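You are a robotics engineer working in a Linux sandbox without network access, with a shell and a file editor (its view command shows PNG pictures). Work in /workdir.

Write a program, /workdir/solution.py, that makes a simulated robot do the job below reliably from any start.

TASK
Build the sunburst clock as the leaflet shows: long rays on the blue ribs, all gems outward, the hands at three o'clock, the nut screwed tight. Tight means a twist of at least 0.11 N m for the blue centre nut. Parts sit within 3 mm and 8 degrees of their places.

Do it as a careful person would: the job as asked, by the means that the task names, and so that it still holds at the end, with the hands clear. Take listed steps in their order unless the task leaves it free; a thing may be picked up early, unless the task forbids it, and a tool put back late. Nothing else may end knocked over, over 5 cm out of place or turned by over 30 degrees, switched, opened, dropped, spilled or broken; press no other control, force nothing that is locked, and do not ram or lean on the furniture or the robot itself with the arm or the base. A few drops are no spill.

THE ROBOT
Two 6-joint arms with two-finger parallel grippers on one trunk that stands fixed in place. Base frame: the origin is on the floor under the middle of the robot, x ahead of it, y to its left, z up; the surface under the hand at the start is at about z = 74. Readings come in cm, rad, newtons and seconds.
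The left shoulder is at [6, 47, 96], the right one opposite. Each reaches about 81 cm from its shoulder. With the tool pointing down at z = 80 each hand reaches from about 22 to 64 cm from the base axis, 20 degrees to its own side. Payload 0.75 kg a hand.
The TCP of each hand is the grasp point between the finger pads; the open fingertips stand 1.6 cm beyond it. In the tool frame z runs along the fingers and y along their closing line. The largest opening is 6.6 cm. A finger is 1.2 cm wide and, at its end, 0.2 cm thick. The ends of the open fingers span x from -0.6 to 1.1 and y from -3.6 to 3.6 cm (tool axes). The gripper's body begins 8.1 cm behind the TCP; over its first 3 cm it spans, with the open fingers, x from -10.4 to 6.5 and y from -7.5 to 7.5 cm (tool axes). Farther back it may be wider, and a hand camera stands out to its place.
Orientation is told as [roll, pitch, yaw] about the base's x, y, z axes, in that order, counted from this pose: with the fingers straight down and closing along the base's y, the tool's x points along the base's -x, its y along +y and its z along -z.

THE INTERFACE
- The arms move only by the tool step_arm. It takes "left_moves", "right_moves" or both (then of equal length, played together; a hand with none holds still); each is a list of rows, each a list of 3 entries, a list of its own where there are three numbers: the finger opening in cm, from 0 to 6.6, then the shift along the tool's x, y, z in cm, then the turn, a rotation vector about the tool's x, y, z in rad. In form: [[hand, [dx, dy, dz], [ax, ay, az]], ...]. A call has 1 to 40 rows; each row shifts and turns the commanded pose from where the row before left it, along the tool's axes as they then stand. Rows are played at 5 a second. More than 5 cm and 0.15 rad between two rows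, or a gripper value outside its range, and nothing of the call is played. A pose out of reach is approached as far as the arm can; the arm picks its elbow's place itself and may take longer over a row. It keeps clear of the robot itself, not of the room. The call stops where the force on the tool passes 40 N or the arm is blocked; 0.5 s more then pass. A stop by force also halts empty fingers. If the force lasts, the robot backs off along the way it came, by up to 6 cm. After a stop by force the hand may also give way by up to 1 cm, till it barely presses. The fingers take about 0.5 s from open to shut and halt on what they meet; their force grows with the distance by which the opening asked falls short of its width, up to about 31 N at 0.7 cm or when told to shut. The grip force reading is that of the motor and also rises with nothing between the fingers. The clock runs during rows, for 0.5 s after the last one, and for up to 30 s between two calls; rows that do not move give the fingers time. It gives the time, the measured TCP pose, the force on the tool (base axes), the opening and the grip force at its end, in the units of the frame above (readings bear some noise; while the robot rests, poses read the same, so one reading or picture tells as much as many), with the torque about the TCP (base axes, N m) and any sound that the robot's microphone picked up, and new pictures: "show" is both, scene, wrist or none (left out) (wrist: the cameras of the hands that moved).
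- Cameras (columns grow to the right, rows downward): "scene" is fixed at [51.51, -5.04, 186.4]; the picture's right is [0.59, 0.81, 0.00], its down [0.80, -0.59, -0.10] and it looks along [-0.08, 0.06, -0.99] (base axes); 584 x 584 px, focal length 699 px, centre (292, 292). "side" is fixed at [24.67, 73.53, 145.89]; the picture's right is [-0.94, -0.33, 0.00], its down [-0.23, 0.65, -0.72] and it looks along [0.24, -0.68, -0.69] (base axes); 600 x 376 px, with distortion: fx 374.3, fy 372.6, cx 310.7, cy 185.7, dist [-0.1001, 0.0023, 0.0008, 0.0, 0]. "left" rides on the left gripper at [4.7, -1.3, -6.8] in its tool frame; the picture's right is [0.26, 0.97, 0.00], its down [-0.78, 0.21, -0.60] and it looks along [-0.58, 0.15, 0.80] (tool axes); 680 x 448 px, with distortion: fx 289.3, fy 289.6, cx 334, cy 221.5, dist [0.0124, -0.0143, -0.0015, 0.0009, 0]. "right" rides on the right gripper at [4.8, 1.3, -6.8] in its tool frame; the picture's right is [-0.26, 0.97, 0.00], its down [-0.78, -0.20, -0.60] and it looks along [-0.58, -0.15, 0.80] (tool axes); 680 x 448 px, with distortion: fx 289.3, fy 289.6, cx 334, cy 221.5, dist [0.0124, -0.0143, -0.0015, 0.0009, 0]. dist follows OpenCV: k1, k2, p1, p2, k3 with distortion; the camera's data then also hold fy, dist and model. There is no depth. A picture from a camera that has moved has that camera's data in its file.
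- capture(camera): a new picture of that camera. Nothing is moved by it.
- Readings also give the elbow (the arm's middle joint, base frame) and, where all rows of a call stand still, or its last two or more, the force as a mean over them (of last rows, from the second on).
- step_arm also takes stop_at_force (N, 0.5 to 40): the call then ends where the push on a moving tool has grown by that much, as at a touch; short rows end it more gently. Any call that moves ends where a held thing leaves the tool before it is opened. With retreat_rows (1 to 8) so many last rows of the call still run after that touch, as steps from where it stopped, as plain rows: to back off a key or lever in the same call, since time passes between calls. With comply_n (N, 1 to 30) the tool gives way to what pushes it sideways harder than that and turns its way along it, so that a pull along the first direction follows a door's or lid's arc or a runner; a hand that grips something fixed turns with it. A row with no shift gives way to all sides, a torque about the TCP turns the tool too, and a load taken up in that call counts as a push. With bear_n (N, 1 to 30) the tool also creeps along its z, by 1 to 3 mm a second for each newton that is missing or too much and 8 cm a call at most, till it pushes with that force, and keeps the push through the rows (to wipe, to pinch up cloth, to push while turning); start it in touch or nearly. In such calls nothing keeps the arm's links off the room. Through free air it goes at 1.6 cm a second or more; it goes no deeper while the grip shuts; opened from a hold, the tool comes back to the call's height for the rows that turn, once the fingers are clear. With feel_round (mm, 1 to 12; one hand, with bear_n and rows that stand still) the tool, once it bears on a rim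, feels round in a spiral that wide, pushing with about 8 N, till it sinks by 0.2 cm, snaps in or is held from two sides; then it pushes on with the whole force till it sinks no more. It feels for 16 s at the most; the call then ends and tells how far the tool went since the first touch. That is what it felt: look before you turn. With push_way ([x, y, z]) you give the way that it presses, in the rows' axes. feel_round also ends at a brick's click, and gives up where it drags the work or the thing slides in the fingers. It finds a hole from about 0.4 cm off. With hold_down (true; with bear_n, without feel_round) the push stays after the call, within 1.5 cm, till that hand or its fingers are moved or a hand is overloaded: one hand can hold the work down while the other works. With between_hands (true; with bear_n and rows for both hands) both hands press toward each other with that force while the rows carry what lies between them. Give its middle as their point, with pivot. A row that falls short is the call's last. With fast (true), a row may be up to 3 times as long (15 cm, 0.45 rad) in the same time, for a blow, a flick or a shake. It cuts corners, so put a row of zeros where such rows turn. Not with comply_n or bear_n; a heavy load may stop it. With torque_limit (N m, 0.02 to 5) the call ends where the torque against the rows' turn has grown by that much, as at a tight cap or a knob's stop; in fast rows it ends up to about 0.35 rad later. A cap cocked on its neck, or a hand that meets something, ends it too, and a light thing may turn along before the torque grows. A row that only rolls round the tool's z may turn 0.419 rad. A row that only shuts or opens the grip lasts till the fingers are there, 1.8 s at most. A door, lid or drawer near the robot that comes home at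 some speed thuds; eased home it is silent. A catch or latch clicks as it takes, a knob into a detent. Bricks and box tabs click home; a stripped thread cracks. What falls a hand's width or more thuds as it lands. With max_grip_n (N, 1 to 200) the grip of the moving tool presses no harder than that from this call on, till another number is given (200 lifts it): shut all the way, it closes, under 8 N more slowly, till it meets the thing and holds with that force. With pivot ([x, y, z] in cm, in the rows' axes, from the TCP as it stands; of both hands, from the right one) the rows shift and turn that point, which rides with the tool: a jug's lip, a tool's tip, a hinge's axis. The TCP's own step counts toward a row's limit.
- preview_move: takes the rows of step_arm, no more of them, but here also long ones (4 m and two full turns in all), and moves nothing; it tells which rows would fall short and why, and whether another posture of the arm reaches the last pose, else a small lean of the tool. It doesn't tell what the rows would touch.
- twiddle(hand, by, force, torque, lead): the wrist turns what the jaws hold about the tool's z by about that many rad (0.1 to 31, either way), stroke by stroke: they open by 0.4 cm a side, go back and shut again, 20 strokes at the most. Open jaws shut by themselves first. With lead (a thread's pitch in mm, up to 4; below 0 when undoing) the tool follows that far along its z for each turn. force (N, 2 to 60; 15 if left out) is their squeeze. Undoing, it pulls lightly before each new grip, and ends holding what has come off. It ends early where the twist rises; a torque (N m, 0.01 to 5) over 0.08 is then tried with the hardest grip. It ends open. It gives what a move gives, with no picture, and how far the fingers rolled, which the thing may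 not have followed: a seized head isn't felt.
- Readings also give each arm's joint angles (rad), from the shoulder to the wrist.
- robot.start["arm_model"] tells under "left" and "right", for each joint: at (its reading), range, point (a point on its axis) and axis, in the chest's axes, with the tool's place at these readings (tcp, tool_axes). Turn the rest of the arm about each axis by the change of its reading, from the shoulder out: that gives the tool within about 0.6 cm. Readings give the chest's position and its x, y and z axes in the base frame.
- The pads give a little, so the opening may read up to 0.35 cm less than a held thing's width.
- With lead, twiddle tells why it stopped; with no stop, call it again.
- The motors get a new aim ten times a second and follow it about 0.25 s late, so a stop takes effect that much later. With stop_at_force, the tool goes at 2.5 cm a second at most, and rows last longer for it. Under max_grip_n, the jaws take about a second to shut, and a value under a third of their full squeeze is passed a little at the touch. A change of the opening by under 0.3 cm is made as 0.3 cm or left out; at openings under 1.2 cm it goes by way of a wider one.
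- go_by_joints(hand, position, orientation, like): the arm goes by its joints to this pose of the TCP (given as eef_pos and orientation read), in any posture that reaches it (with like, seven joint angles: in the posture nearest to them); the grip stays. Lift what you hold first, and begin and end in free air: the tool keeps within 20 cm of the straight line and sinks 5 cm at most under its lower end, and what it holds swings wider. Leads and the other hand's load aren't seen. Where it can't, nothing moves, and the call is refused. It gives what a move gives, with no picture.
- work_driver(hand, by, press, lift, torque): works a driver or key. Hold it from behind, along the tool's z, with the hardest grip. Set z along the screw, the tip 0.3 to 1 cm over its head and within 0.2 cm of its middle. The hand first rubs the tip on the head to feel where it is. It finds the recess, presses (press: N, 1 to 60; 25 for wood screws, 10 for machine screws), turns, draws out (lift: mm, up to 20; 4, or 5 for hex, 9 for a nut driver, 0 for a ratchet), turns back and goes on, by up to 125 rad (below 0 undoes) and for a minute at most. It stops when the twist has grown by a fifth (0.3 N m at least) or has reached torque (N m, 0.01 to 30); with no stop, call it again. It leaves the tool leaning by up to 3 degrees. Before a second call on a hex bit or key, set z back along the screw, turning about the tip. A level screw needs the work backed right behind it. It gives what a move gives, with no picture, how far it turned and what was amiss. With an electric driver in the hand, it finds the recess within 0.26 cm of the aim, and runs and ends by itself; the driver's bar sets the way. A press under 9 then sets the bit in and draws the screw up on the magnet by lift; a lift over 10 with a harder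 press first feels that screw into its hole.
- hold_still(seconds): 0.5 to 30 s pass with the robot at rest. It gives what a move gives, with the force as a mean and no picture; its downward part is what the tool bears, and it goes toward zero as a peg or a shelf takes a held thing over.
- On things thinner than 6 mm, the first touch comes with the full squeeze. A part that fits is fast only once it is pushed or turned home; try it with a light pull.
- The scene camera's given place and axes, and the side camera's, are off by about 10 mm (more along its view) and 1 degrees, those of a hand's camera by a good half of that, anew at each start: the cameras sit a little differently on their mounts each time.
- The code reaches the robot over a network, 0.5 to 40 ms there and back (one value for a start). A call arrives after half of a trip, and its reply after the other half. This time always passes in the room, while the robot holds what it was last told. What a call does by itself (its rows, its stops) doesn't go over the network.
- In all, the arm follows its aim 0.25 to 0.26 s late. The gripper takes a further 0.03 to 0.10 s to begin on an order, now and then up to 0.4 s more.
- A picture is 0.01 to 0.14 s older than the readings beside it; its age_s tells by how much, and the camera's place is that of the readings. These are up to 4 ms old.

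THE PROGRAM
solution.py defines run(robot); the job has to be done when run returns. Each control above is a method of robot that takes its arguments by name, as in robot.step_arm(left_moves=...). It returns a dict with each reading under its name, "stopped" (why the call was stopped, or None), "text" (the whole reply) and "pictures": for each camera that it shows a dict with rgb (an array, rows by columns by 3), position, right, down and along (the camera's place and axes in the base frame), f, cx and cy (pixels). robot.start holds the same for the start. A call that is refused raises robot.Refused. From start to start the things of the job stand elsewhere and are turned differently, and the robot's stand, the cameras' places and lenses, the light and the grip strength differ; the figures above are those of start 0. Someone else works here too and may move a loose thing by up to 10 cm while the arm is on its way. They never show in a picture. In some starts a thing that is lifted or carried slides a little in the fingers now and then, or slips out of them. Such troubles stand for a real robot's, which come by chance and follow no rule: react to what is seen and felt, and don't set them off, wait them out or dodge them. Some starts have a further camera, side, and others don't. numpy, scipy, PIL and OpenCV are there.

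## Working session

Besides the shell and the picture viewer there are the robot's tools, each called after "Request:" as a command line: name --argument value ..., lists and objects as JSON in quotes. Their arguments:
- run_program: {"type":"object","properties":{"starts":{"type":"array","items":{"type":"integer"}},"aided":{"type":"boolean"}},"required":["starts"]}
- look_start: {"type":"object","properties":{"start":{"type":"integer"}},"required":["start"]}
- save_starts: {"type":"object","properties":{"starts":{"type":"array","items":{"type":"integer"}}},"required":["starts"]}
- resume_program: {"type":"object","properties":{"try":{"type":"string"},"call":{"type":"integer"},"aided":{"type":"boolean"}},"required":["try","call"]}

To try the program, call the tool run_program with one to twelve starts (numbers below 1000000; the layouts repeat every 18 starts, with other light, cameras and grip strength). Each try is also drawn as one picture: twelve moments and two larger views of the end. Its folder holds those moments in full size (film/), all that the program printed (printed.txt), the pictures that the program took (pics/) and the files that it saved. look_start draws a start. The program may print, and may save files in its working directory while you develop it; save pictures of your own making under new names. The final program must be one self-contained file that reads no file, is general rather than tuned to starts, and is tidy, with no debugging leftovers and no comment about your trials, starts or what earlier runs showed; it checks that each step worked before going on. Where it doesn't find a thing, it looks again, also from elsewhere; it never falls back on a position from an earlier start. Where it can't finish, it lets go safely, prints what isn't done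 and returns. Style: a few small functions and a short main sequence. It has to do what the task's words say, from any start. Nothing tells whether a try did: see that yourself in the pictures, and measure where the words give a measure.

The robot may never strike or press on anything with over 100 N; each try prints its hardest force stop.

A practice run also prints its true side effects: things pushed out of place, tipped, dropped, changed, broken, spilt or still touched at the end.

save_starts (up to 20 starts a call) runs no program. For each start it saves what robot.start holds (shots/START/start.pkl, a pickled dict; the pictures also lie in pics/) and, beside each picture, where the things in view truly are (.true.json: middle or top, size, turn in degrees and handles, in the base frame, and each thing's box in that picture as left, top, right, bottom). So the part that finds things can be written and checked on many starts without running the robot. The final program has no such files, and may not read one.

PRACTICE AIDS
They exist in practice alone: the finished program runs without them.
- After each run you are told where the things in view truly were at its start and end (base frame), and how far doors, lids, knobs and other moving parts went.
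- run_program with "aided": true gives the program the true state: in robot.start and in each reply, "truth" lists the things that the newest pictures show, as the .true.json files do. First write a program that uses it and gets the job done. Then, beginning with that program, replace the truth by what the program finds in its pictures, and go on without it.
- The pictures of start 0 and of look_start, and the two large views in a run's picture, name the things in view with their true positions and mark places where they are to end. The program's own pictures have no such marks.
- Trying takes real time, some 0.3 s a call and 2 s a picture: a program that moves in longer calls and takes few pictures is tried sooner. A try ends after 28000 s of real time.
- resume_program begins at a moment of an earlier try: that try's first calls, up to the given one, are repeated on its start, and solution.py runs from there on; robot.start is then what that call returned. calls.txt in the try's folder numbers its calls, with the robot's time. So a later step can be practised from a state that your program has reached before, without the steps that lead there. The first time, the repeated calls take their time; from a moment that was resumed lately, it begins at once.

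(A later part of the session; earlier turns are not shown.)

Request:
run_program --starts '[3,12,14,0,8,15]' --aided true

```text
start 3: the program ran to its end; ended at 923 s after 415 calls; force stops 5, the hardest at 57 N; side effects: none; picture: runs/018_start3/film.png
truly, at the start (base frame, cm): long ray middle [54.9, 43.2, 75.5], turned 134.0 degrees; short ray middle [34.9, -36.1, 75.8], turned -102.0 degrees; short ray middle [34.1, -31.0, 75.8], turned -98.0 degrees; long ray middle [58.6, 32.8, 75.8], turned 102.0 degrees; short ray middle [34.4, -24.3, 75.8], turned 20.0 degrees; short ray middle [43.4, -20.9, 75.8], turned -155.0 degrees; long ray middle [58.8, 23.5, 75.8], turned -90.0 degrees; short ray middle [42.2, 36.0, 75.8], turned 32.0 degrees; short ray middle [36.0, 27.5, 75.8], turned -95.0 degrees; long ray middle [60.0, 17.2, 75.8], turned -125.0 degrees; short ray middle [47.5, 21.9, 75.8], turned 85.0 degrees; short ray middle [32.1, 16.1, 75.7], turned -41.0 degrees; clock dial middle [53.9, -20.5, 75.7], turned 1.0 degrees; hour hand middle [61.3, -36.3, 75.4], turned 168.0 degrees; minute hand middle [49.2, -38.5, 75.4], turned -90.0 degrees; blue centre nut middle [49.0, 30.5, 76.1], turned 67.0 degrees
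truly, at the end (base frame, cm): long ray middle [55.3, 43.7, 75.5], turned 134.0 degrees; short ray middle [35.5, -35.7, 75.8], turned -102.0 degrees; short ray middle [34.6, -30.6, 75.8], turned -98.0 degrees; long ray middle [59.2, 33.2, 75.8], turned 102.0 degrees; short ray middle [34.9, -23.9, 75.8], turned 20.0 degrees; short ray middle [44.0, -20.5, 75.8], turned -155.0 degrees; long ray middle [59.3, 24.0, 75.8], turned -90.0 degrees; short ray middle [42.8, 36.4, 75.8], turned 32.0 degrees; short ray middle [36.6, 28.0, 75.8], turned -95.0 degrees; long ray middle [60.5, 17.7, 75.8], turned -125.0 degrees; short ray middle [48.1, 22.3, 75.8], turned 85.0 degrees; short ray middle [32.5, 16.5, 75.6], turned -39.0 degrees; clock dial middle [55.9, -15.7, 78.4], turned 178.0 degrees; hour hand middle [54.7, -15.7, 80.2], turned 87.0 degrees; minute hand middle [55.8, -17.9, 81.1], turned 177.0 degrees; blue centre nut middle [55.9, -15.7, 82.6], turned -131.0 degrees
Stopped because a step fails again and again. Not done: fit the nut, tighten the nut
cpu 31 sim 923.2 calls 416

start 12: the program ran to its end; ended at 667 s after 317 calls; force stops 3, the hardest at 45 N; side effects: none; picture: runs/018_start12/film.png
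truly, at the start (base frame, cm): long ray middle [53.2, 40.3, 75.8], turned 157.0 degrees; short ray middle [32.5, -31.3, 75.8], turned -120.0 degrees; short ray middle [33.9, -25.6, 75.8], turned -75.0 degrees; long ray middle [56.2, 32.8, 75.8], turned -84.0 degrees; short ray middle [32.3, -21.5, 75.8], turned -90.0 degrees; short ray middle [40.9, -15.7, 75.8], turned -25.0 degrees; long ray middle [58.8, 28.5, 75.8], turned -90.0 degrees; short ray middle [40.4, 48.3, 75.5], turned 141.0 degrees; short ray middle [41.3, 34.0, 75.8], turned 72.0 degrees; long ray middle [57.5, 21.6, 75.8], turned -27.0 degrees; short ray middle [37.2, 27.8, 75.8], turned -67.0 degrees; short ray middle [39.6, 23.5, 75.8], turned -90.0 degrees; clock dial middle [52.8, -22.0, 75.7], turned -7.0 degrees; hour hand middle [56.6, -39.3, 75.4], turned 145.0 degrees; minute hand middle [49.2, -33.5, 75.4], turned -90.0 degrees; blue centre nut middle [44.9, 28.1, 76.1], turned -131.0 degrees
truly, at the end (base frame, cm): long ray middle [53.2, 40.3, 75.8], turned 157.0 degrees; short ray middle [32.5, -31.3, 75.8], turned -120.0 degrees; short ray middle [33.9, -25.6, 75.8], turned -75.0 degrees; long ray middle [56.2, 32.7, 75.8], turned -84.0 degrees; short ray middle [32.4, -21.5, 75.8], turned -90.0 degrees; short ray middle [41.0, -15.8, 75.8], turned -25.0 degrees; long ray middle [58.8, 28.5, 75.8], turned -90.0 degrees; short ray middle [40.4, 48.3, 75.5], turned 141.0 degrees; short ray middle [41.3, 34.0, 75.8], turned 72.0 degrees; long ray middle [57.5, 21.6, 75.8], turned -27.0 degrees; short ray middle [37.2, 27.8, 75.8], turned -67.0 degrees; short ray middle [39.6, 23.5, 75.8], turned -90.0 degrees; clock dial middle [48.5, 3.5, 78.4], turned -91.0 degrees; hour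 hand middle [48.5, 2.3, 80.2], turned 179.0 degrees; minute hand middle [50.7, 3.5, 81.1], turned -91.0 degrees; blue centre nut middle [48.5, 3.5, 82.6], turned -175.0 degrees
cpu 24 sim 667.0 calls 318

start 14: the program ran to its end; ended at 818 s after 356 calls; force stops 10, the hardest at 63 N; side effects: sc minute is still touched; sc nut is still touched; picture: runs/018_start14/film.png
truly, at the start (base frame, cm): long ray middle [56.3, 33.2, 75.5], turned -123.0 degrees; short ray middle [45.9, -47.7, 75.8], turned -143.0 degrees; short ray middle [44.5, -41.5, 75.8], turned -88.0 degrees; long ray middle [61.3, 20.6, 75.8], turned -99.0 degrees; short ray middle [46.3, -34.4, 75.8], turned 88.0 degrees; short ray middle [36.9, -22.7, 75.6], turned -70.0 degrees; long ray middle [63.8, 13.5, 75.8], turned -90.0 degrees; short ray middle [43.9, 26.1, 75.8], turned -146.0 degrees; short ray middle [44.5, 18.5, 75.8], turned -91.0 degrees; long ray middle [63.8, 8.5, 75.8], turned -89.0 degrees; short ray middle [44.5, 13.5, 75.8], turned -92.0 degrees; short ray middle [37.0, 6.6, 75.7], turned 135.0 degrees; clock dial middle [60.8, -35.0, 75.7], turned 38.0 degrees; hour hand middle [63.3, -48.5, 75.4], turned -90.0 degrees; minute hand middle [54.2, -48.5, 75.4], turned -90.0 degrees; blue centre nut middle [51.4, 17.1, 76.1], turned 54.0 degrees
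truly, at the end (base frame, cm): long ray middle [57.1, 34.0, 75.5], turned -115.0 degrees; short ray middle [47.0, -46.9, 75.8], turned -143.0 degrees; short ray middle [45.6, -40.7, 75.8], turned -88.0 degrees; long ray middle [62.3, 21.4, 75.8], turned -99.0 degrees; short ray middle [47.3, -33.6, 75.8], turned 88.0 degrees; short ray middle [36.3, -21.9, 75.6], turned -76.0 degrees; long ray middle [64.8, 14.3, 75.8], turned -90.0 degrees; short ray middle [44.9, 26.9, 75.8], turned -146.0 degrees; short ray middle [45.5, 19.3, 75.8], turned -91.0 degrees; long ray middle [64.8, 9.4, 75.8], turned -89.0 degrees; short ray middle [45.5, 14.3, 75.8], turned -92.0 degrees; short ray middle [37.8, 7.4, 75.6], turned 137.0 degrees; clock dial middle [43.2, -20.5, 78.4], turned 87.0 degrees; hour hand middle [43.2, -19.2, 80.2], turned -3.0 degrees; minute hand middle [41.0, -20.4, 81.1], turned 88.0 degrees; blue centre nut middle [43.1, -20.5, 82.6], turned 97.0 degrees
Stopped because a step fails again and again. Not done: fit the nut, tighten the nut
cpu 31 sim 817.8 calls 357

start 0: the program ran to its end; ended at 770 s after 331 calls; force stops 0; side effects: none; picture: runs/018_start0/film.png
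truly, at the start (base frame, cm): long ray middle [46.2, 37.0, 75.8], turned -25.0 degrees; short ray middle [38.8, -34.0, 75.8], turned -179.0 degrees; short ray middle [28.7, -31.2, 75.8], turned -2.0 degrees; long ray middle [53.8, 28.5, 75.8], turned -91.0 degrees; short ray middle [33.3, -23.9, 75.8], turned -99.0 degrees; short ray middle [31.1, -18.0, 75.8], turned -92.0 degrees; long ray middle [53.8, 23.5, 75.8], turned -90.0 degrees; short ray middle [37.3, 40.6, 75.8], turned 51.0 degrees; short ray middle [36.4, 27.1, 75.8], turned -44.0 degrees; long ray middle [46.6, 14.0, 75.8], turned 76.0 degrees; short ray middle [27.7, 25.0, 75.8], turned -180.0 degrees; short ray middle [31.1, 21.5, 75.8], turned 2.0 degrees; clock dial middle [52.3, -27.2, 75.7], turned -84.0 degrees; hour hand middle [46.1, -43.3, 75.4], turned 123.0 degrees; minute hand middle [44.2, -38.5, 75.4], turned -90.0 degrees; blue centre nut middle [43.5, 25.5, 76.1], turned -90.0 degrees
truly, at the end (base frame, cm): long ray middle [46.2, 37.0, 75.8], turned -25.0 degrees; short ray middle [38.9, -34.0, 75.8], turned -179.0 degrees; short ray middle [28.8, -31.1, 75.8], turned -2.0 degrees; long ray middle [53.9, 28.5, 75.8], turned -91.0 degrees; short ray middle [33.4, -23.8, 75.8], turned -99.0 degrees; short ray middle [31.2, -18.0, 75.8], turned -92.0 degrees; long ray middle [53.9, 23.6, 75.8], turned -90.0 degrees; short ray middle [37.4, 40.6, 75.8], turned 51.0 degrees; short ray middle [36.5, 27.1, 75.8], turned -44.0 degrees; long ray middle [46.6, 14.0, 75.8], turned 76.0 degrees; short ray middle [27.8, 25.0, 75.8], turned -180.0 degrees; short ray middle [31.1, 21.6, 75.8], turned 2.0 degrees; clock dial middle [43.6, -1.5, 78.4], turned -91.0 degrees; hour hand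 middle [43.5, -2.8, 80.2], turned 179.0 degrees; minute hand middle [45.7, -1.5, 81.1], turned -92.0 degrees; blue centre nut middle [43.6, -1.5, 82.6], turned 132.0 degrees
cpu 19 sim 770.3 calls 332

start 8: the program ran to its end; ended at 1161 s after 595 calls; force stops 6, the hardest at 40 N; side effects: sc minute is still touched; sc nut is still touched; picture: runs/018_start8/film.png
truly, at the start (base frame, cm): long ray middle [49.6, 38.9, 75.8], turned -69.0 degrees; short ray middle [31.1, -32.5, 75.8], turned -43.0 degrees; short ray middle [34.5, -26.5, 75.8], turned -88.0 degrees; long ray middle [53.8, 33.5, 75.8], turned -91.0 degrees; short ray middle [37.1, -20.8, 75.8], turned -68.0 degrees; short ray middle [36.2, -14.9, 75.8], turned -122.0 degrees; long ray middle [53.8, 28.5, 75.8], turned -90.0 degrees; short ray middle [38.4, 43.6, 75.8], turned -87.0 degrees; short ray middle [34.0, 33.9, 75.8], turned 78.0 degrees; long ray middle [54.0, 21.7, 75.8], turned -53.0 degrees; short ray middle [34.5, 28.5, 75.8], turned -92.0 degrees; short ray middle [39.5, 18.6, 75.8], turned 91.0 degrees; clock dial middle [51.0, -22.0, 75.7], turned -84.0 degrees; hour hand middle [54.7, -41.3, 75.0], turned 141.0 degrees; minute hand middle [44.2, -33.5, 75.4], turned -90.0 degrees; blue centre nut middle [45.6, 32.3, 76.1], turned 8.0 degrees
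truly, at the end (base frame, cm): long ray middle [50.3, 38.2, 75.8], turned -69.0 degrees; short ray middle [31.8, -33.3, 75.8], turned -43.0 degrees; short ray middle [35.2, -27.2, 75.8], turned -88.0 degrees; long ray middle [54.4, 32.7, 75.8], turned -91.0 degrees; short ray middle [37.7, -21.5, 75.8], turned -68.0 degrees; short ray middle [36.9, -15.6, 75.8], turned -122.0 degrees; long ray middle [54.4, 27.7, 75.8], turned -90.0 degrees; short ray middle [34.6, 33.1, 75.8], turned 78.0 degrees; long ray middle [54.9, 20.8, 75.8], turned -53.0 degrees; short ray middle [35.2, 27.7, 75.8], turned -92.0 degrees; short ray middle [40.1, 17.8, 75.8], turned 91.0 degrees; clock dial middle [51.6, 14.9, 79.4], turned 150.0 degrees; hour hand middle [50.6, 15.4, 81.2], turned -121.0 degrees; minute hand middle [50.7, 12.8, 81.9], turned 149.0 degrees; blue centre nut middle [51.8, 14.5, 83.5], turned 68.0 degrees; clock back middle [51.6, 14.9, 79.6], turned 149.0 degrees
Stopped because a step fails again and again. Not done: fit the nut, tighten the nut
cpu 33 sim 1160.6 calls 596

start 15: the program ran to its end; ended at 509 s after 223 calls; force stops 0; side effects: none; picture: runs/018_start15/film.png
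truly, at the start (base frame, cm): long ray middle [50.9, 26.8, 75.8], turned -177.0 degrees; short ray middle [29.4, -53.3, 75.8], turned 68.0 degrees; short ray middle [37.4, -46.9, 75.8], turned 7.0 degrees; long ray middle [56.3, 17.2, 75.8], turned 157.0 degrees; short ray middle [27.0, -42.7, 75.6], turned 154.0 degrees; short ray middle [38.1, -32.7, 75.8], turned -106.0 degrees; long ray middle [53.8, 8.5, 75.8], turned -90.0 degrees; short ray middle [32.6, 26.0, 75.8], turned 119.0 degrees; short ray middle [30.0, 13.9, 75.8], turned 51.0 degrees; long ray middle [44.5, 2.1, 75.8], turned -25.0 degrees; short ray middle [34.5, 8.5, 75.8], turned -92.0 degrees; short ray middle [37.4, 0.2, 75.8], turned 127.0 degrees; clock dial middle [50.9, -36.9, 75.7], turned 173.0 degrees; hour hand middle [53.7, -60.1, 75.4], turned -123.0 degrees; minute hand middle [44.2, -53.5, 75.4], turned -90.0 degrees; blue centre nut middle [41.3, 19.1, 76.1], turned 25.0 degrees
truly, at the end (base frame, cm): long ray middle [50.9, 26.8, 75.8], turned -177.0 degrees; short ray middle [29.4, -53.3, 75.8], turned 68.0 degrees; short ray middle [37.4, -46.9, 75.8], turned 7.0 degrees; long ray middle [56.3, 17.2, 75.8], turned 157.0 degrees; short ray middle [27.0, -42.7, 75.6], turned 154.0 degrees; short ray middle [38.1, -32.7, 75.8], turned -106.0 degrees; long ray middle [53.8, 8.5, 75.8], turned -90.0 degrees; short ray middle [32.6, 26.0, 75.8], turned 119.0 degrees; short ray middle [30.0, 13.9, 75.8], turned 51.0 degrees; long ray middle [44.5, 2.1, 75.8], turned -25.0 degrees; short ray middle [34.5, 8.5, 75.8], turned -92.0 degrees; short ray middle [36.8, 1.0, 75.8], turned 123.0 degrees; clock dial middle [43.4, -16.5, 78.4], turned -90.0 degrees; hour hand middle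 [43.4, -17.8, 80.2], turned 180.0 degrees; minute hand middle [45.6, -16.5, 81.1], turned -91.0 degrees; blue centre nut middle [37.1, -4.1, 76.1], turned -70.0 degrees
Stopped because a step fails again and again. Not done: fit the nut, tighten the nut
cpu 31 sim 509.4 calls 224
```

```bash
cd /workdir && ls runs | tail -20 && wc -l src/* && cat src/d_job.py
```

```text
013_start0
013_start13
013_start14
013_start3
013_start7
013_start8
014_start0
014_start14
014_start3
014_start7
014_start8
015_start8
016_start8
017_start8
018_start0
018_start12
018_start14
018_start15
018_start3
018_start8
   188 src/a_geom.py
   144 src/b_vision.py
   231 src/c_arm.py
   520 src/d_job.py
  1083 src/main.py
    95 src/z_shim.py
  2261 total
# ---------------------------------------------------------------- keeping track of the parts

GEM_SEEN = 10


def gem_showing(view, ray, at):
    """How clearly a view shows a ray's gem where a pose has it."""
    return fit([view], ray.shapes[-1:], at, (0.25, 0.08, 0.1, 0.01, 0.01, 0.01), 4).score


class Bench:
    """What is known of the clock and its parts. Built parts have their poses in the clock's frame."""

    def __init__(self, clock):
        self.clock, self.loose, self.built = clock, [], []
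        self.mistaken = []   # parts that were not what and where they seemed to be

    @property
    def shapes(self):
        return CLOCK + [shape for part in self.built for shape in part.shapes]

    def terrain(self, without=None, margin=0.25):
        fixed = [BOARD, *RIM_AND_LEAFLET, *(points for points, _ in self.shapes)]
        loose = [points for part in self.loose if part is not without for points, _ in part.shapes]
        return Terrain(self.clock, [apply(self.clock, points) for points in fixed] + loose, margin)

    def free_seats(self, kind):
        return [seat for seat in kind.seats if not any(part.pose is seat for part in self.built)]

    def missing(self):
        return [kind for kind in ORDER for _ in self.free_seats(kind)]

    def accept(self, part):
        """Counts a loose part as built if it lies on a free seat."""
        limits = (0.4, 0.4, 0.8, 0.2, 0.2, np.inf) if part.kind is NUT else (0.3, 0.3, 0.4, 0.2, 0.1, 0.15)
        for seat in self.free_seats(part.kind.upright):
            if part.kind in ORDER and (abs(twist(inv(self.clock @ seat) @ part.pose)) < limits).all():
                self.loose.remove(part)
                self.built.append(Part(part.kind, seat))
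        return part not in self.loose

    def bare_rays(self):
        """The built rays, as long as the dial does not cover them."""
        return [part for part in self.built if DIAL in self.missing()]

    def blank(self, view):
        """Takes the built rays out of a view, lest they pass for loose ones."""
        for part in self.bare_rays():
            view.hide([(corners(part.kind.shapes) * (1.05, 1.3, 1), None)], self.clock @ part.pose)
        return view

    def check_rays(self, view):
        """Forgets built rays that a view does not show on their seats."""
        for part in self.bare_rays():
            if fit([view], part.kind.shapes, self.clock @ part.pose, (0.15, 0.15, 0.1, 0.01, 0.01, 0.02), 2).support < 0.35:
                self.built.remove(part)

    def find_parts(self, views):
        """Takes the best matches that do not lie on one another as the loose parts."""
        matches, wanted, self.loose = [], self.missing(), []
        for view, look in product(map(self.blank, views), [k for k in (*ORDER, *FALLEN.values()) if k.upright in wanted]):
            kind = look.upright
            centre = apply(self.clock, np.array([[-3.5, 0, MAT - kind.bottom]]))[0]
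            weight = (1.15 if kind is LONG else 1) * (1 if look is kind else 0.5)
            for score, at in search(view, look.shapes, centre, (18.5, 52)):
                doubts = sum(p.kind.upright is kind and apart(p.pose, at) < 2.5 for p in self.mistaken)
                matches.append((score * weight * 0.75 ** doubts, Part(kind, at)))
        ground, taken = self.terrain(), []
        for _, part in sorted(matches, key=lambda match: -match[0]):
            inner = apply(part.pose, corners(part.kind.shapes) * (0.7, 0.7, 1))
            if part.kind in wanted and np.mean(Terrain(self.clock, taken).under(inner) > self.clock[2, 3] + MAT) < 0.4:
                wanted.remove(part.kind)
                taken.append(corners(part.shapes))
                self.loose.append(Part(part.kind, levelled(part.pose, np.median(ground.under(inner)) - part.kind.bottom)))

    def recognise(self, part, view):
        """Looks for a part round its supposed place, on whatever it may lie there."""
        below = self.terrain(part).under(corners(part.shapes))
        floors = {round(z, 1) for z in (part.pose[2, 3] + part.kind.bottom, *np.quantile(below, (0.2, 0.8), method="nearest"))}

        def best_match(kind):
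            return max((search(view, kind.shapes, (*part.pose[:2, 3], floor - kind.bottom), (3, 3), 0.2)[0]
                        for floor in floors), key=lambda match: match[0])[1]

        if part.kind.upright not in RAYS:
            return self.measure(Part(part.kind, best_match(part.kind)), [view])
        fits = [(self.measure(Part(ray, at), [view]), ray) for ray in RAYS if self.free_seats(ray)
                for look in (ray, FALLEN[ray]) for at in best_match(look) @ spins([0, np.pi])]
        found, part.kind = max(fits, key=lambda f: f[0].score + 3 * max(gem_showing(view, f[1], f[0].pose), GEM_SEEN))
        return found

    def measure(self, part, views):
        """A part's pose in some views; that it lies flat on the mat or the table is the likelier."""
        kind = part.kind
        rest = Terrain(self.clock, [apply(self.clock, BOARD)]).under(part.pose[:3, 3]) - kind.bottom
        flat = fit(views, kind.shapes, levelled(part.pose, rest), (0.3, 0.3, 0.1, 0.01, 0.01, 0.1), 6)
        free = fit(views, kind.shapes, part.pose, (0.5, 0.5, 0.6, 0.15, 0.25, 0.1), 12)
        return free if free.score > 1.08 * flat.score + 3 and free.pose[2, 3] > rest - 0.6 else flat

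    def locate(self, part, views):
        """Sets a part's pose from the views of a hand's camera."""
        found = self.recognise(part, views[0]) if len(views) == 1 else self.measure(part, views)
        if found.support < (0.4 if part.kind is part.kind.upright else 0.6):
            self.mistaken.append(part)
            raise Mishap(f"the {part.kind.name} is not where it was")
        part.pose = found.pose
        self.loose = [p for p in self.loose if p is part or apart(p.pose, part.pose) > 1]

    def follow_clock(self, view):
        """The clock body stands loose, so it is measured again before each part goes on."""
        found = fit([view], self.shapes, self.clock, (0.2, 0.2, 0.1, 0.003, 0.003, 0.015), 8)
        if found.support > 0.5:
            self.clock = levelled(found.pose, self.clock[2, 3])

    def free_spots(self, part):
        """Poses on the mat where a part can be put down with room round it."""
        kind, tipped = part.kind, turn(*part.kind.righting)
        points = apply(tipped, corners(kind.shapes))
        low, high = points.min(0) - (1.5, 3, 0), points.max(0) + (1.5, 3, 0)
        room = box(np.linspace(low[0], high[0], 14), np.linspace(low[1], high[1], 9), [low[2] + 0.3])
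        spots = pose(np.array([[x, y, MAT - low[2], 0, 0, heading] for x, y, heading in
                               product(np.arange(-13, 9, 2.5), np.arange(-39, 40, 3), ANY_WAY[::2])]))
        spots = self.clock @ spots[(abs(apply(spots, points)[..., :2]) < BOARD.max(0)[:2] - 1.5).all((1, 2))]
        return spots[self.terrain(part).depth(spots, room) < 0] @ tipped


# ---------------------------------------------------------------- choosing grips

TILTS = np.radians([0, 6, -6, 12, -12, 19, -19, 26, -26, 33, -33])
PAD = pose(0.33, 0, 1.25)   # the middle of the fingertips' faces, in the tool frame
HOVER = 1.8                 # height over a part, or over its seat's entry, for the last look
RELAY_COST = 5              # of putting a part down for another grip or the other hand
IMPOSSIBLE = 40


@cache
def grips(kind):
    """Tool poses in a part's frame, with the fingertips just above its floor, and a cost for each."""
    poses, costs = [], []
    for heading, offset, tilt in product(kind.headings, kind.offsets, TILTS):
        height = kind.floor + 0.2 + 0.35 * np.cos(tilt) + 0.5 * abs(np.sin(tilt))
        poses.append(pose(offset, 0, height, 0, 0, heading) @ turn(y=tilt) @ DOWN @ inv(PAD) @ pose(0.25 * (kind is NUT)))
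        costs.append(0.3 * abs(offset + 1.5) + 20 * abs(tilt) * (kind is NUT))
    return np.array(poses), np.array(costs)


def rolled(kind, at):
    return at @ np.array([turn(x=roll) for roll in kind.rolls])


def hold_costs(arms, tools, lift, terrain, points):
    """What it costs each arm to take some tool poses, given in an array of any shape."""
    flat = tools.reshape(-1, 4, 4)
    clash = 15 * np.maximum(terrain.depth(flat, points), 0)
    return np.array([arm.strain(flat, lift) + clash for arm in arms]).reshape(len(arms), *tools.shape[:-2])


def grip_costs(arms, kind, at, lift, terrain):
    """What it costs to hold a part at a pose: by arm, grip and roll."""
    poses, own = grips(kind)
    costs = hold_costs(arms, rolled(kind, at) @ poses[:, None], lift, terrain, gripper_points(kind.width + 1.3))
    return costs + own[:, None] / 2 + 20 * np.abs(kind.rolls)


def pick_costs(arms, bench, part):
    return grip_costs(arms, part.kind, part.pose, HOVER, bench.terrain(part))


def seat_costs(arms, bench, kind, seat, part=None):
    places = bench.clock @ seat @ spins((-0.6, 0.6) if kind is NUT else [0])
    return np.max([grip_costs(arms, kind, at, kind.entry + HOVER, bench.terrain(part)) for at in places], 0)


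def choose(arms, bench, parts, active):
    """The next of some like parts and its seat, paired so that few parts have to change hands."""
    kind = parts[0].kind.upright
    seats = bench.free_seats(kind)
    for part in parts:
        if part.kind is not kind or apart(part.pose, bench.clock) < 12:
            return part, min(seats, key=lambda seat: apart(bench.clock @ seat, part.pose))
    picks = np.array([pick_costs(arms, bench, part).min(-1) for part in parts])[:, None]
    puts = np.array([seat_costs(arms, bench, kind, seat).min(-1) for seat in seats])[None]
    costs = np.minimum((picks + puts).min(-1), picks.min(-1) + puts.min((-2, -1))[..., None] + RELAY_COST)
    swap = [100 * (arm is not active) for arm in arms]
    i, j = min(zip(*linear_sum_assignment(costs.min(-1))),
               key=lambda pair: costs[pair].min() + swap[costs[pair].argmin()])
    return parts[i], seats[j]


@dataclass
class Route:
    arm: Arm
    tool: np.ndarray   # its pose at the part, in the part's frame
    grip: np.ndarray   # the same once the fingers have shut
    spot: np.ndarray   # where the part is put down on the way, or None
    cost: float


def route(arms, bench, part, seat):
    """The cheapest way to move a part to its seat, or to a spot from which it can go there."""
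    kind, poses, spot = part.kind, grips(part.kind)[0], None
    pick, put = pick_costs(arms, bench, part), seat_costs(arms, bench, kind.upright, seat, part).min(-1)
    costs = pick.min(-1) + put if kind is kind.upright else np.inf
    if np.min(costs) > pick.min() + put.min() + RELAY_COST:
        spots = random.permutation(bench.free_spots(part))[:400]
        there = hold_costs(arms, spots[:, None] @ poses, HOVER, bench.terrain(part), BODY[abs(BODY[:, 1]) > 7])
        first, second = pick.min(-1)[:, None] + there, (put[:, None] + there if kind is kind.upright else 0 * there)
        best = (first.min((0, 2)) + second.min((0, 2)) + 0.03 * apart(spots, bench.clock)).argmin()
        costs, spot = first[:, best], spots[best]
    side, grip = np.unravel_index(costs.argmin(), costs.shape)
    roll = turn(x=kind.rolls[pick[side, grip].argmin()])
    return Route(arms[side], roll @ poses[grip], poses[grip], spot, costs.min())


def stroke(arm, axis, grip):
    """The longest run of turns, clockwise about an upright axis, that an arm can make with a grip."""
    turns = spins(np.radians(np.arange(360, -360, -15)))
    runs = np.split(turns, np.flatnonzero(arm.strain(axis @ turns @ grip, 1) > 8))
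    return max((run[1:20] for run in runs), key=len)


# ---------------------------------------------------------------- handling

SEATED = 0.3   # a part that stays less than this above its seat is home
THREAD = 0.5   # how far the nut goes down on its thread
TIGHT = 0.2    # N m as the wrist reads it, which is up to 0.05 more than the nut gets


def lower(arm, tool, entry):
    """Works a held part down to a tool pose, circling where it catches. Returns the height left."""
    lag = pose(np.mean([arm.glide(raised(tool, entry + above)) for above in (1.0, 0.4)], 0))
    height, aim, stalls = entry + 0.4, entry + 0.3, 0
    while height > SEATED and stalls < 4:
        radius, goal = 0.15 + 0.07 * stalls, max(height - 0.8, -0.4)
        angles = random.uniform(0, 2 * np.pi) + np.linspace(0, 2 * np.pi, 7)
        circle = [pose(radius * np.cos(a), radius * np.sin(a), h) for a, h in zip(angles, np.linspace(aim, goal, 7))]
        arm.move(*(np.array([*circle, pose(0, 0, goal)]) @ tool @ lag))
        before, height = height, (arm.tool - tool)[2, 3]
        stalled = height > before - 0.2
        aim, stalls = (height + 0.1, stalls + 1) if stalled else (goal, 0)
    return height


def screw(arm, axis, turns):
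    """Makes a stroke with the held nut, keeping the push on it. Tells whether it came tight."""
    push, grip = pose(*(arm.aimed - arm.tool)[:3, 3]), inv(axis @ turns[0]) @ arm.tool
    try:
        arm.move(*push @ axis @ turns[1:] @ grip, torque_limit=0.12)
    except Mishap:
        for _ in range(10):
            arm.move(axis @ turn(z=-0.04) @ inv(axis) @ arm.aimed, wait=2)
            if arm.torque > TIGHT:
                return True
    return False


class Job:
    def __init__(self, robot):
        self.robot, self.arms = robot, [Arm(robot, "left"), Arm(robot, "right")]
        self.bench, self.scene_shift = Bench(pose(46, 0, 74 - TABLE)), np.eye(4)
        self.active = None    # the arm that is over the table
        self.held = None      # the part in its hand, posed in the tool frame
        self.pending = None   # a part that was put down on the way, and its seat
        self.tight = False

    def scene(self):
        self.use(None)
        picture = self.robot.capture(camera="scene")["pictures"]["scene"]
        return View(picture, self.scene_shift @ camera_place(picture))

    def start(self):
        """Finds the clock body and calibrates both arms and the scene camera on it."""
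        for arm in self.arms:
            arm.move(raised(arm.aimed, 5), arm.home)
        view = self.scene()
        guess = search(view, CLOCK, self.bench.clock[:3, 3], (25, 35), turns=np.radians(np.arange(-45, 45, 3)))[0][1]
        seen = fit([view], CLOCK, guess, (0.5, 0.5, 2, 0.005, 0.005, 0.05), 4)
        if seen.support < 0.5:
            raise Stuck("the clock body is not to be seen")
        self.bench.clock, shots = guess, {arm: [] for arm in self.arms}
        for arm in self.arms:
            for tool in clock_views(arm, guess):
                self.travel(arm, tool, margin=3)
                shots[arm].append((arm.joints, arm.picture()))
        self.bench.clock = calibrate(self.arms, guess, shots)
        self.scene_shift = self.bench.clock @ inv(seen.pose)
        view.place = self.scene_shift @ view.place
        self.bench.find_parts([view])

    def survey(self, closely=False):
        """Finds the loose parts anew: with the scene camera, or with the hands' cameras."""
        views = [self.scene()]
        self.bench.check_rays(views[0])
        for y in (-42, -26, -10, 6, 22, 38) * closely:
            arm = self.arms[y < 0]
            self.travel(arm, self.bench.clock @ pose(-8, y + 2, 17) @ turn(y=-0.45) @ DOWN, opening=OPEN)
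            views.append(arm.look())
        self.bench.find_parts(views[closely:])
        self.pending = None

    def use(self, arm):
        """Only one arm is over the table at a time."""
        if self.active not in (None, arm):
            self.travel(self.active, self.active.home)
        self.active = arm

    def travel(self, arm, tool, margin=2.0, drop=0.0, opening=None):
        """Goes up, across and down to a tool pose, no higher than it takes to clear everything."""
        self.use(arm)
        points = np.vstack([gripper_points(max(arm.opening, opening or 0)), *([corners(self.held.shapes)] if self.held else [])])
        level = max(arm.aimed[2, 3], tool[2, 3] + drop)
        ends = np.array([raised(m, level - m[2, 3]) for m in (arm.aimed, tool)])
        path = arm.forward(arm.line(*arm.inverse(ends), 0.7))
        up, over = raised(ends, max(self.bench.terrain(margin=1.5).depth(path, points).max() + margin, 0))
        stops = [up] * 2 * (apart(up, arm.aimed) > 0.3).item() + [over] * 2 * (apart(over, tool) > 0.3).item()
        arm.move(*stops, tool, opening=opening, wait=2)
        if apart(arm.tool, arm.aimed) > 1.5:
            arm.rebase()

    def find(self, part, seat):
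        """Looks at a part from above till it is well in the picture. Returns the views."""
        for _ in range(3):
            way, supposed = route(self.arms, self.bench, part, seat), replace(part)
            above = part.pose @ way.tool
            above[:3, 3] = part.pose[:3, 3] - above[:3, :3] @ (-2.3, -3 * np.sign(way.arm.mount[1, 3]), 9.5)
            self.travel(way.arm, above, opening=OPEN)
            view = self.bench.blank(way.arm.look())
            self.bench.locate(part, [view])
            if part.kind is supposed.kind.upright and apart(part.pose, supposed.pose) < 1.8:
                break
        if part.kind in RAYS and gem_showing(view, part.kind, part.pose) < GEM_SEEN:
            return [view, self.find_top(part)]
        return [view]

    def find_top(self, part):
        """Looks at a fallen ray from one side to learn which way its top faces. Returns the view."""
        sides = levelled(part.pose, part.pose[2, 3]) @ np.array([turn(), turn(z=np.pi)])
        tools = sides @ turn(z=np.pi / 2) @ turn(y=-0.25) @ DOWN @ pose(3, 0, -10)
        costs = np.array([arm.strain(tools, 0) for arm in self.arms])
        i, j = np.unravel_index(costs.argmin(), costs.shape)
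        self.travel(self.arms[i], tools[j], opening=OPEN)
        view = self.arms[i].look()
        facing = max(gem_showing(view, part.kind, sides[j] @ turn(x=np.pi / 2) @ turn(z=end)) for end in (0, np.pi))
        part.kind, part.pose = FALLEN[part.kind], sides[j if facing > GEM_SEEN else 1 - j]
        return view

    def pick(self, part, seat):
        """Looks at a part twice and grips it. Returns its route, or None if it is on its seat already."""
        bench, wanted = self.bench, part.kind.upright
        views = self.find(part, seat)
        if bench.accept(part):
            return None
        way = route(self.arms, bench, part, seat)
        if part.kind.upright is not wanted or way.cost > IMPOSSIBLE:
            bench.mistaken.append(Part(wanted, part.pose))
            raise Mishap(f"no {wanted.name} can be taken from there")
        arm = way.arm
        self.travel(arm, raised(part.pose @ way.tool, HOVER), drop=2.5, opening=part.kind.width + 1.4)
        bench.locate(part, views[:1] + [arm.look()])
        if bench.accept(part):
            return None
        arm.take(part.pose @ way.tool)
        bench.loose.remove(part)
        self.held = Part(part.kind, inv(way.grip))
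        self.held.pose[[0, 2], 3] = (inv(arm.tool) @ part.pose)[[0, 2], 3]
        self.check_grip()
        return way

    def check_grip(self):
        if abs(self.active.width - self.held.kind.width) > 0.4:
            raise Mishap(f"the {self.held.kind.name} is not in the hand")

    def look_at_held(self):
        """Measures the held part, which may have slid. Returns the view, with the part blanked out."""
        self.check_grip()
        view, pad = self.active.look(), self.active.tool @ PAD
        shapes, sigma = placed(self.held.shapes, inv(PAD)), np.array([0.25, 0.06, 0.15, 0.015, 0.05, 0.03])
        still, slid = fit([view], shapes, pad, sigma, 8), fit([view], shapes, pad, 4 * sigma, 40)
        found = still if still.score > 0.9 * slid.score else slid
        self.held.pose = inv(self.active.tool) @ found.pose @ inv(PAD) @ self.held.pose
        return view.hide(shapes, found.pose)

    def seat(self, seat):
        """Lowers the held part onto its seat. Returns the height left, or None if it will not go on."""
        arm, kind = self.active, self.held.kind

        def tool():
            tools = rolled(kind, self.bench.clock @ seat) @ inv(self.held.pose)
            return tools[(arm.strain(tools, HOVER) + 20 * np.abs(kind.rolls)).argmin()]

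        for _ in range(3):
            self.travel(arm, raised(tool(), kind.entry + HOVER), margin=1.2, drop=2.0)
            self.bench.follow_clock(self.look_at_held())
            if norm(arm.wrist(tool())) > REACH:
                break
            height = lower(arm, tool(), kind.entry)
            if height < max(kind.entry - 0.6, SEATED):
                return height
        return None

    def put_down(self, spot=None):
        """Lays the held part on a spot of the mat, or else on the handiest free one."""
        arm, kind = self.active, self.held.kind
        if spot is None:
            spots = self.bench.free_spots(self.held)
            tools = spots @ inv(self.held.pose)
            costs = hold_costs([arm], tools, HOVER, self.bench.terrain(), gripper_points(kind.width + 1.3))[0]
            spot = spots[(costs + 0.05 * apart(tools, arm.tool)).argmin()]
        self.travel(arm, raised(spot @ inv(self.held.pose), HOVER), drop=2.5)
        self.look_at_held()
        for height in (0.7, -0.1):
            arm.glide(raised(spot @ inv(self.held.pose), height))
        part = self.let_go()
        part.kind, part.pose = kind.upright, levelled(spot, self.bench.clock[2, 3] + MAT - kind.upright.bottom)
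        return part

    def let_go(self):
        """Opens the hand and draws it back. Returns the part, which now counts as loose."""
        arm, part = self.active, replace(self.held, pose=self.active.tool @ self.held.pose)
        self.held = None
        self.bench.loose.append(part)
        arm.grip(part.kind.width + 1.0)
        back = pose(*-1.5 * arm.tool[:2, 2] * (part.kind is not part.kind.upright)) @ arm.aimed
        arm.move(back, raised(back, 5), step=2.5, wait=2)
        return part

    def fit_next(self, kind):
        """Brings one part of a kind to its seat, or a step nearer to it."""
        parts = [part for part in self.bench.loose if part.kind.upright is kind]
        if not parts:
            raise Mishap(f"no {kind.name} is to be seen")
        if kind is DIAL and not self.pending:
            self.bench.check_rays(self.scene())
        if self.bench.missing()[0] is not kind:
            raise Mishap("a ray has left its seat")
        part, seat = self.pending or choose(self.arms, self.bench, parts, self.active)
        self.pending = None
        way = self.pick(part, seat)
        if way is None:
            return
        turns = stroke(way.arm, self.bench.clock @ seat, way.grip) if kind is NUT and way.spot is None else [np.eye(4)]
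        height = self.seat(seat @ turns[0]) if way.spot is None else None
        if height is None:
            self.pending = self.put_down(way.spot), seat
            return
        if kind is NUT:
            way.arm.move(raised(way.arm.aimed, -0.4))
            screw(way.arm, pose(*(way.arm.tool @ self.held.pose)[:3, 3]), turns)
        part = self.let_go()
        found = fit([way.arm.look()], kind.shapes, self.bench.clock @ seat, (0.3, 0.3, 0.15, 0.03, 0.08, 0.08), 10)
        part.pose = found.pose
        if height > SEATED or found.support < 0.4 or not self.bench.accept(part):
            self.pending = part, seat

    def tighten(self):
        """Screws the nut down stroke by stroke, till it is both tight and low."""
        axis, poses = self.bench.clock @ NUT.seats[0], grips(NUT)[0][:7]
        arms = sorted(self.arms, key=lambda arm: arm is not self.active)
        arm, grip = max(product(arms, poses), key=lambda choice: len(stroke(choice[0], axis, choice[1])))
        turns = stroke(arm, axis, grip)
        for _ in range(200 // len(turns)):
            self.travel(arm, raised(axis @ turns[0] @ grip, HOVER), margin=0.5, opening=NUT.width + 1.2)
            arm.take(axis @ turns[0] @ grip)
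            if abs(arm.width - NUT.width) > 0.4:
                self.bench.built.pop()
                raise Mishap("the nut has come off the post")
            tight = screw(arm, axis, turns)
            arm.grip(NUT.width + 1.2)
            if tight:
                arm.move(raised(arm.aimed, 4), step=2.5, wait=2)
                found = fit([arm.look()], NUT.shapes, raised(axis, -THREAD / 2), (0.2, 0.2, 0.4, 0.02, 0.02, 0.3), 10)
                self.tight = (axis - found.pose)[2, 3] > THREAD / 2
                return

    def free_hand(self):
        """Gets the active hand empty and clear, whatever it was doing."""
        arm = self.active
        if self.held and abs(arm.width - self.held.kind.width) < 0.4:
            self.put_down()
        elif arm:
            self.held = None
            arm.grip(min(arm.width + 1, OPEN))
            arm.move(raised(arm.tool, 4), step=2.5)

    def steps_left(self):
        return [f"fit the {kind.name}" for kind in self.bench.missing()] + ["tighten the nut"] * (not self.tight)

    def build(self):
        """Does one step after another, looking round anew after each mishap."""
        fewest, vain_rounds, upset = len(self.steps_left()), 0, False
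        while self.steps_left():
            try:
                if upset:
                    self.free_hand()
                    self.survey(closely=vain_rounds % 4 == 3)
                missing, upset = self.bench.missing(), False
                self.fit_next(missing[0]) if missing else self.tighten()
            except Mishap:
                upset = True
            left = len(self.steps_left())
            vain_rounds, fewest = (vain_rounds + 1) * (left >= fewest), min(left, fewest)
            if vain_rounds > 10:
                raise Stuck("a step fails again and again")

    def withdraw(self):
        """Lets go of whatever is held and takes the hands clear."""
        for _ in range(3):
            with suppress(Mishap, self.robot.Refused):
                self.free_hand()
                return self.use(None)


def run(robot):
    job = Job(robot)
    try:
        job.start()
        job.build()
    except (Stuck, Mishap, robot.Refused) as reason:
        print(f"Stopped because {reason}. Not done:", ", ".join(job.steps_left()))
    job.withdraw()
```

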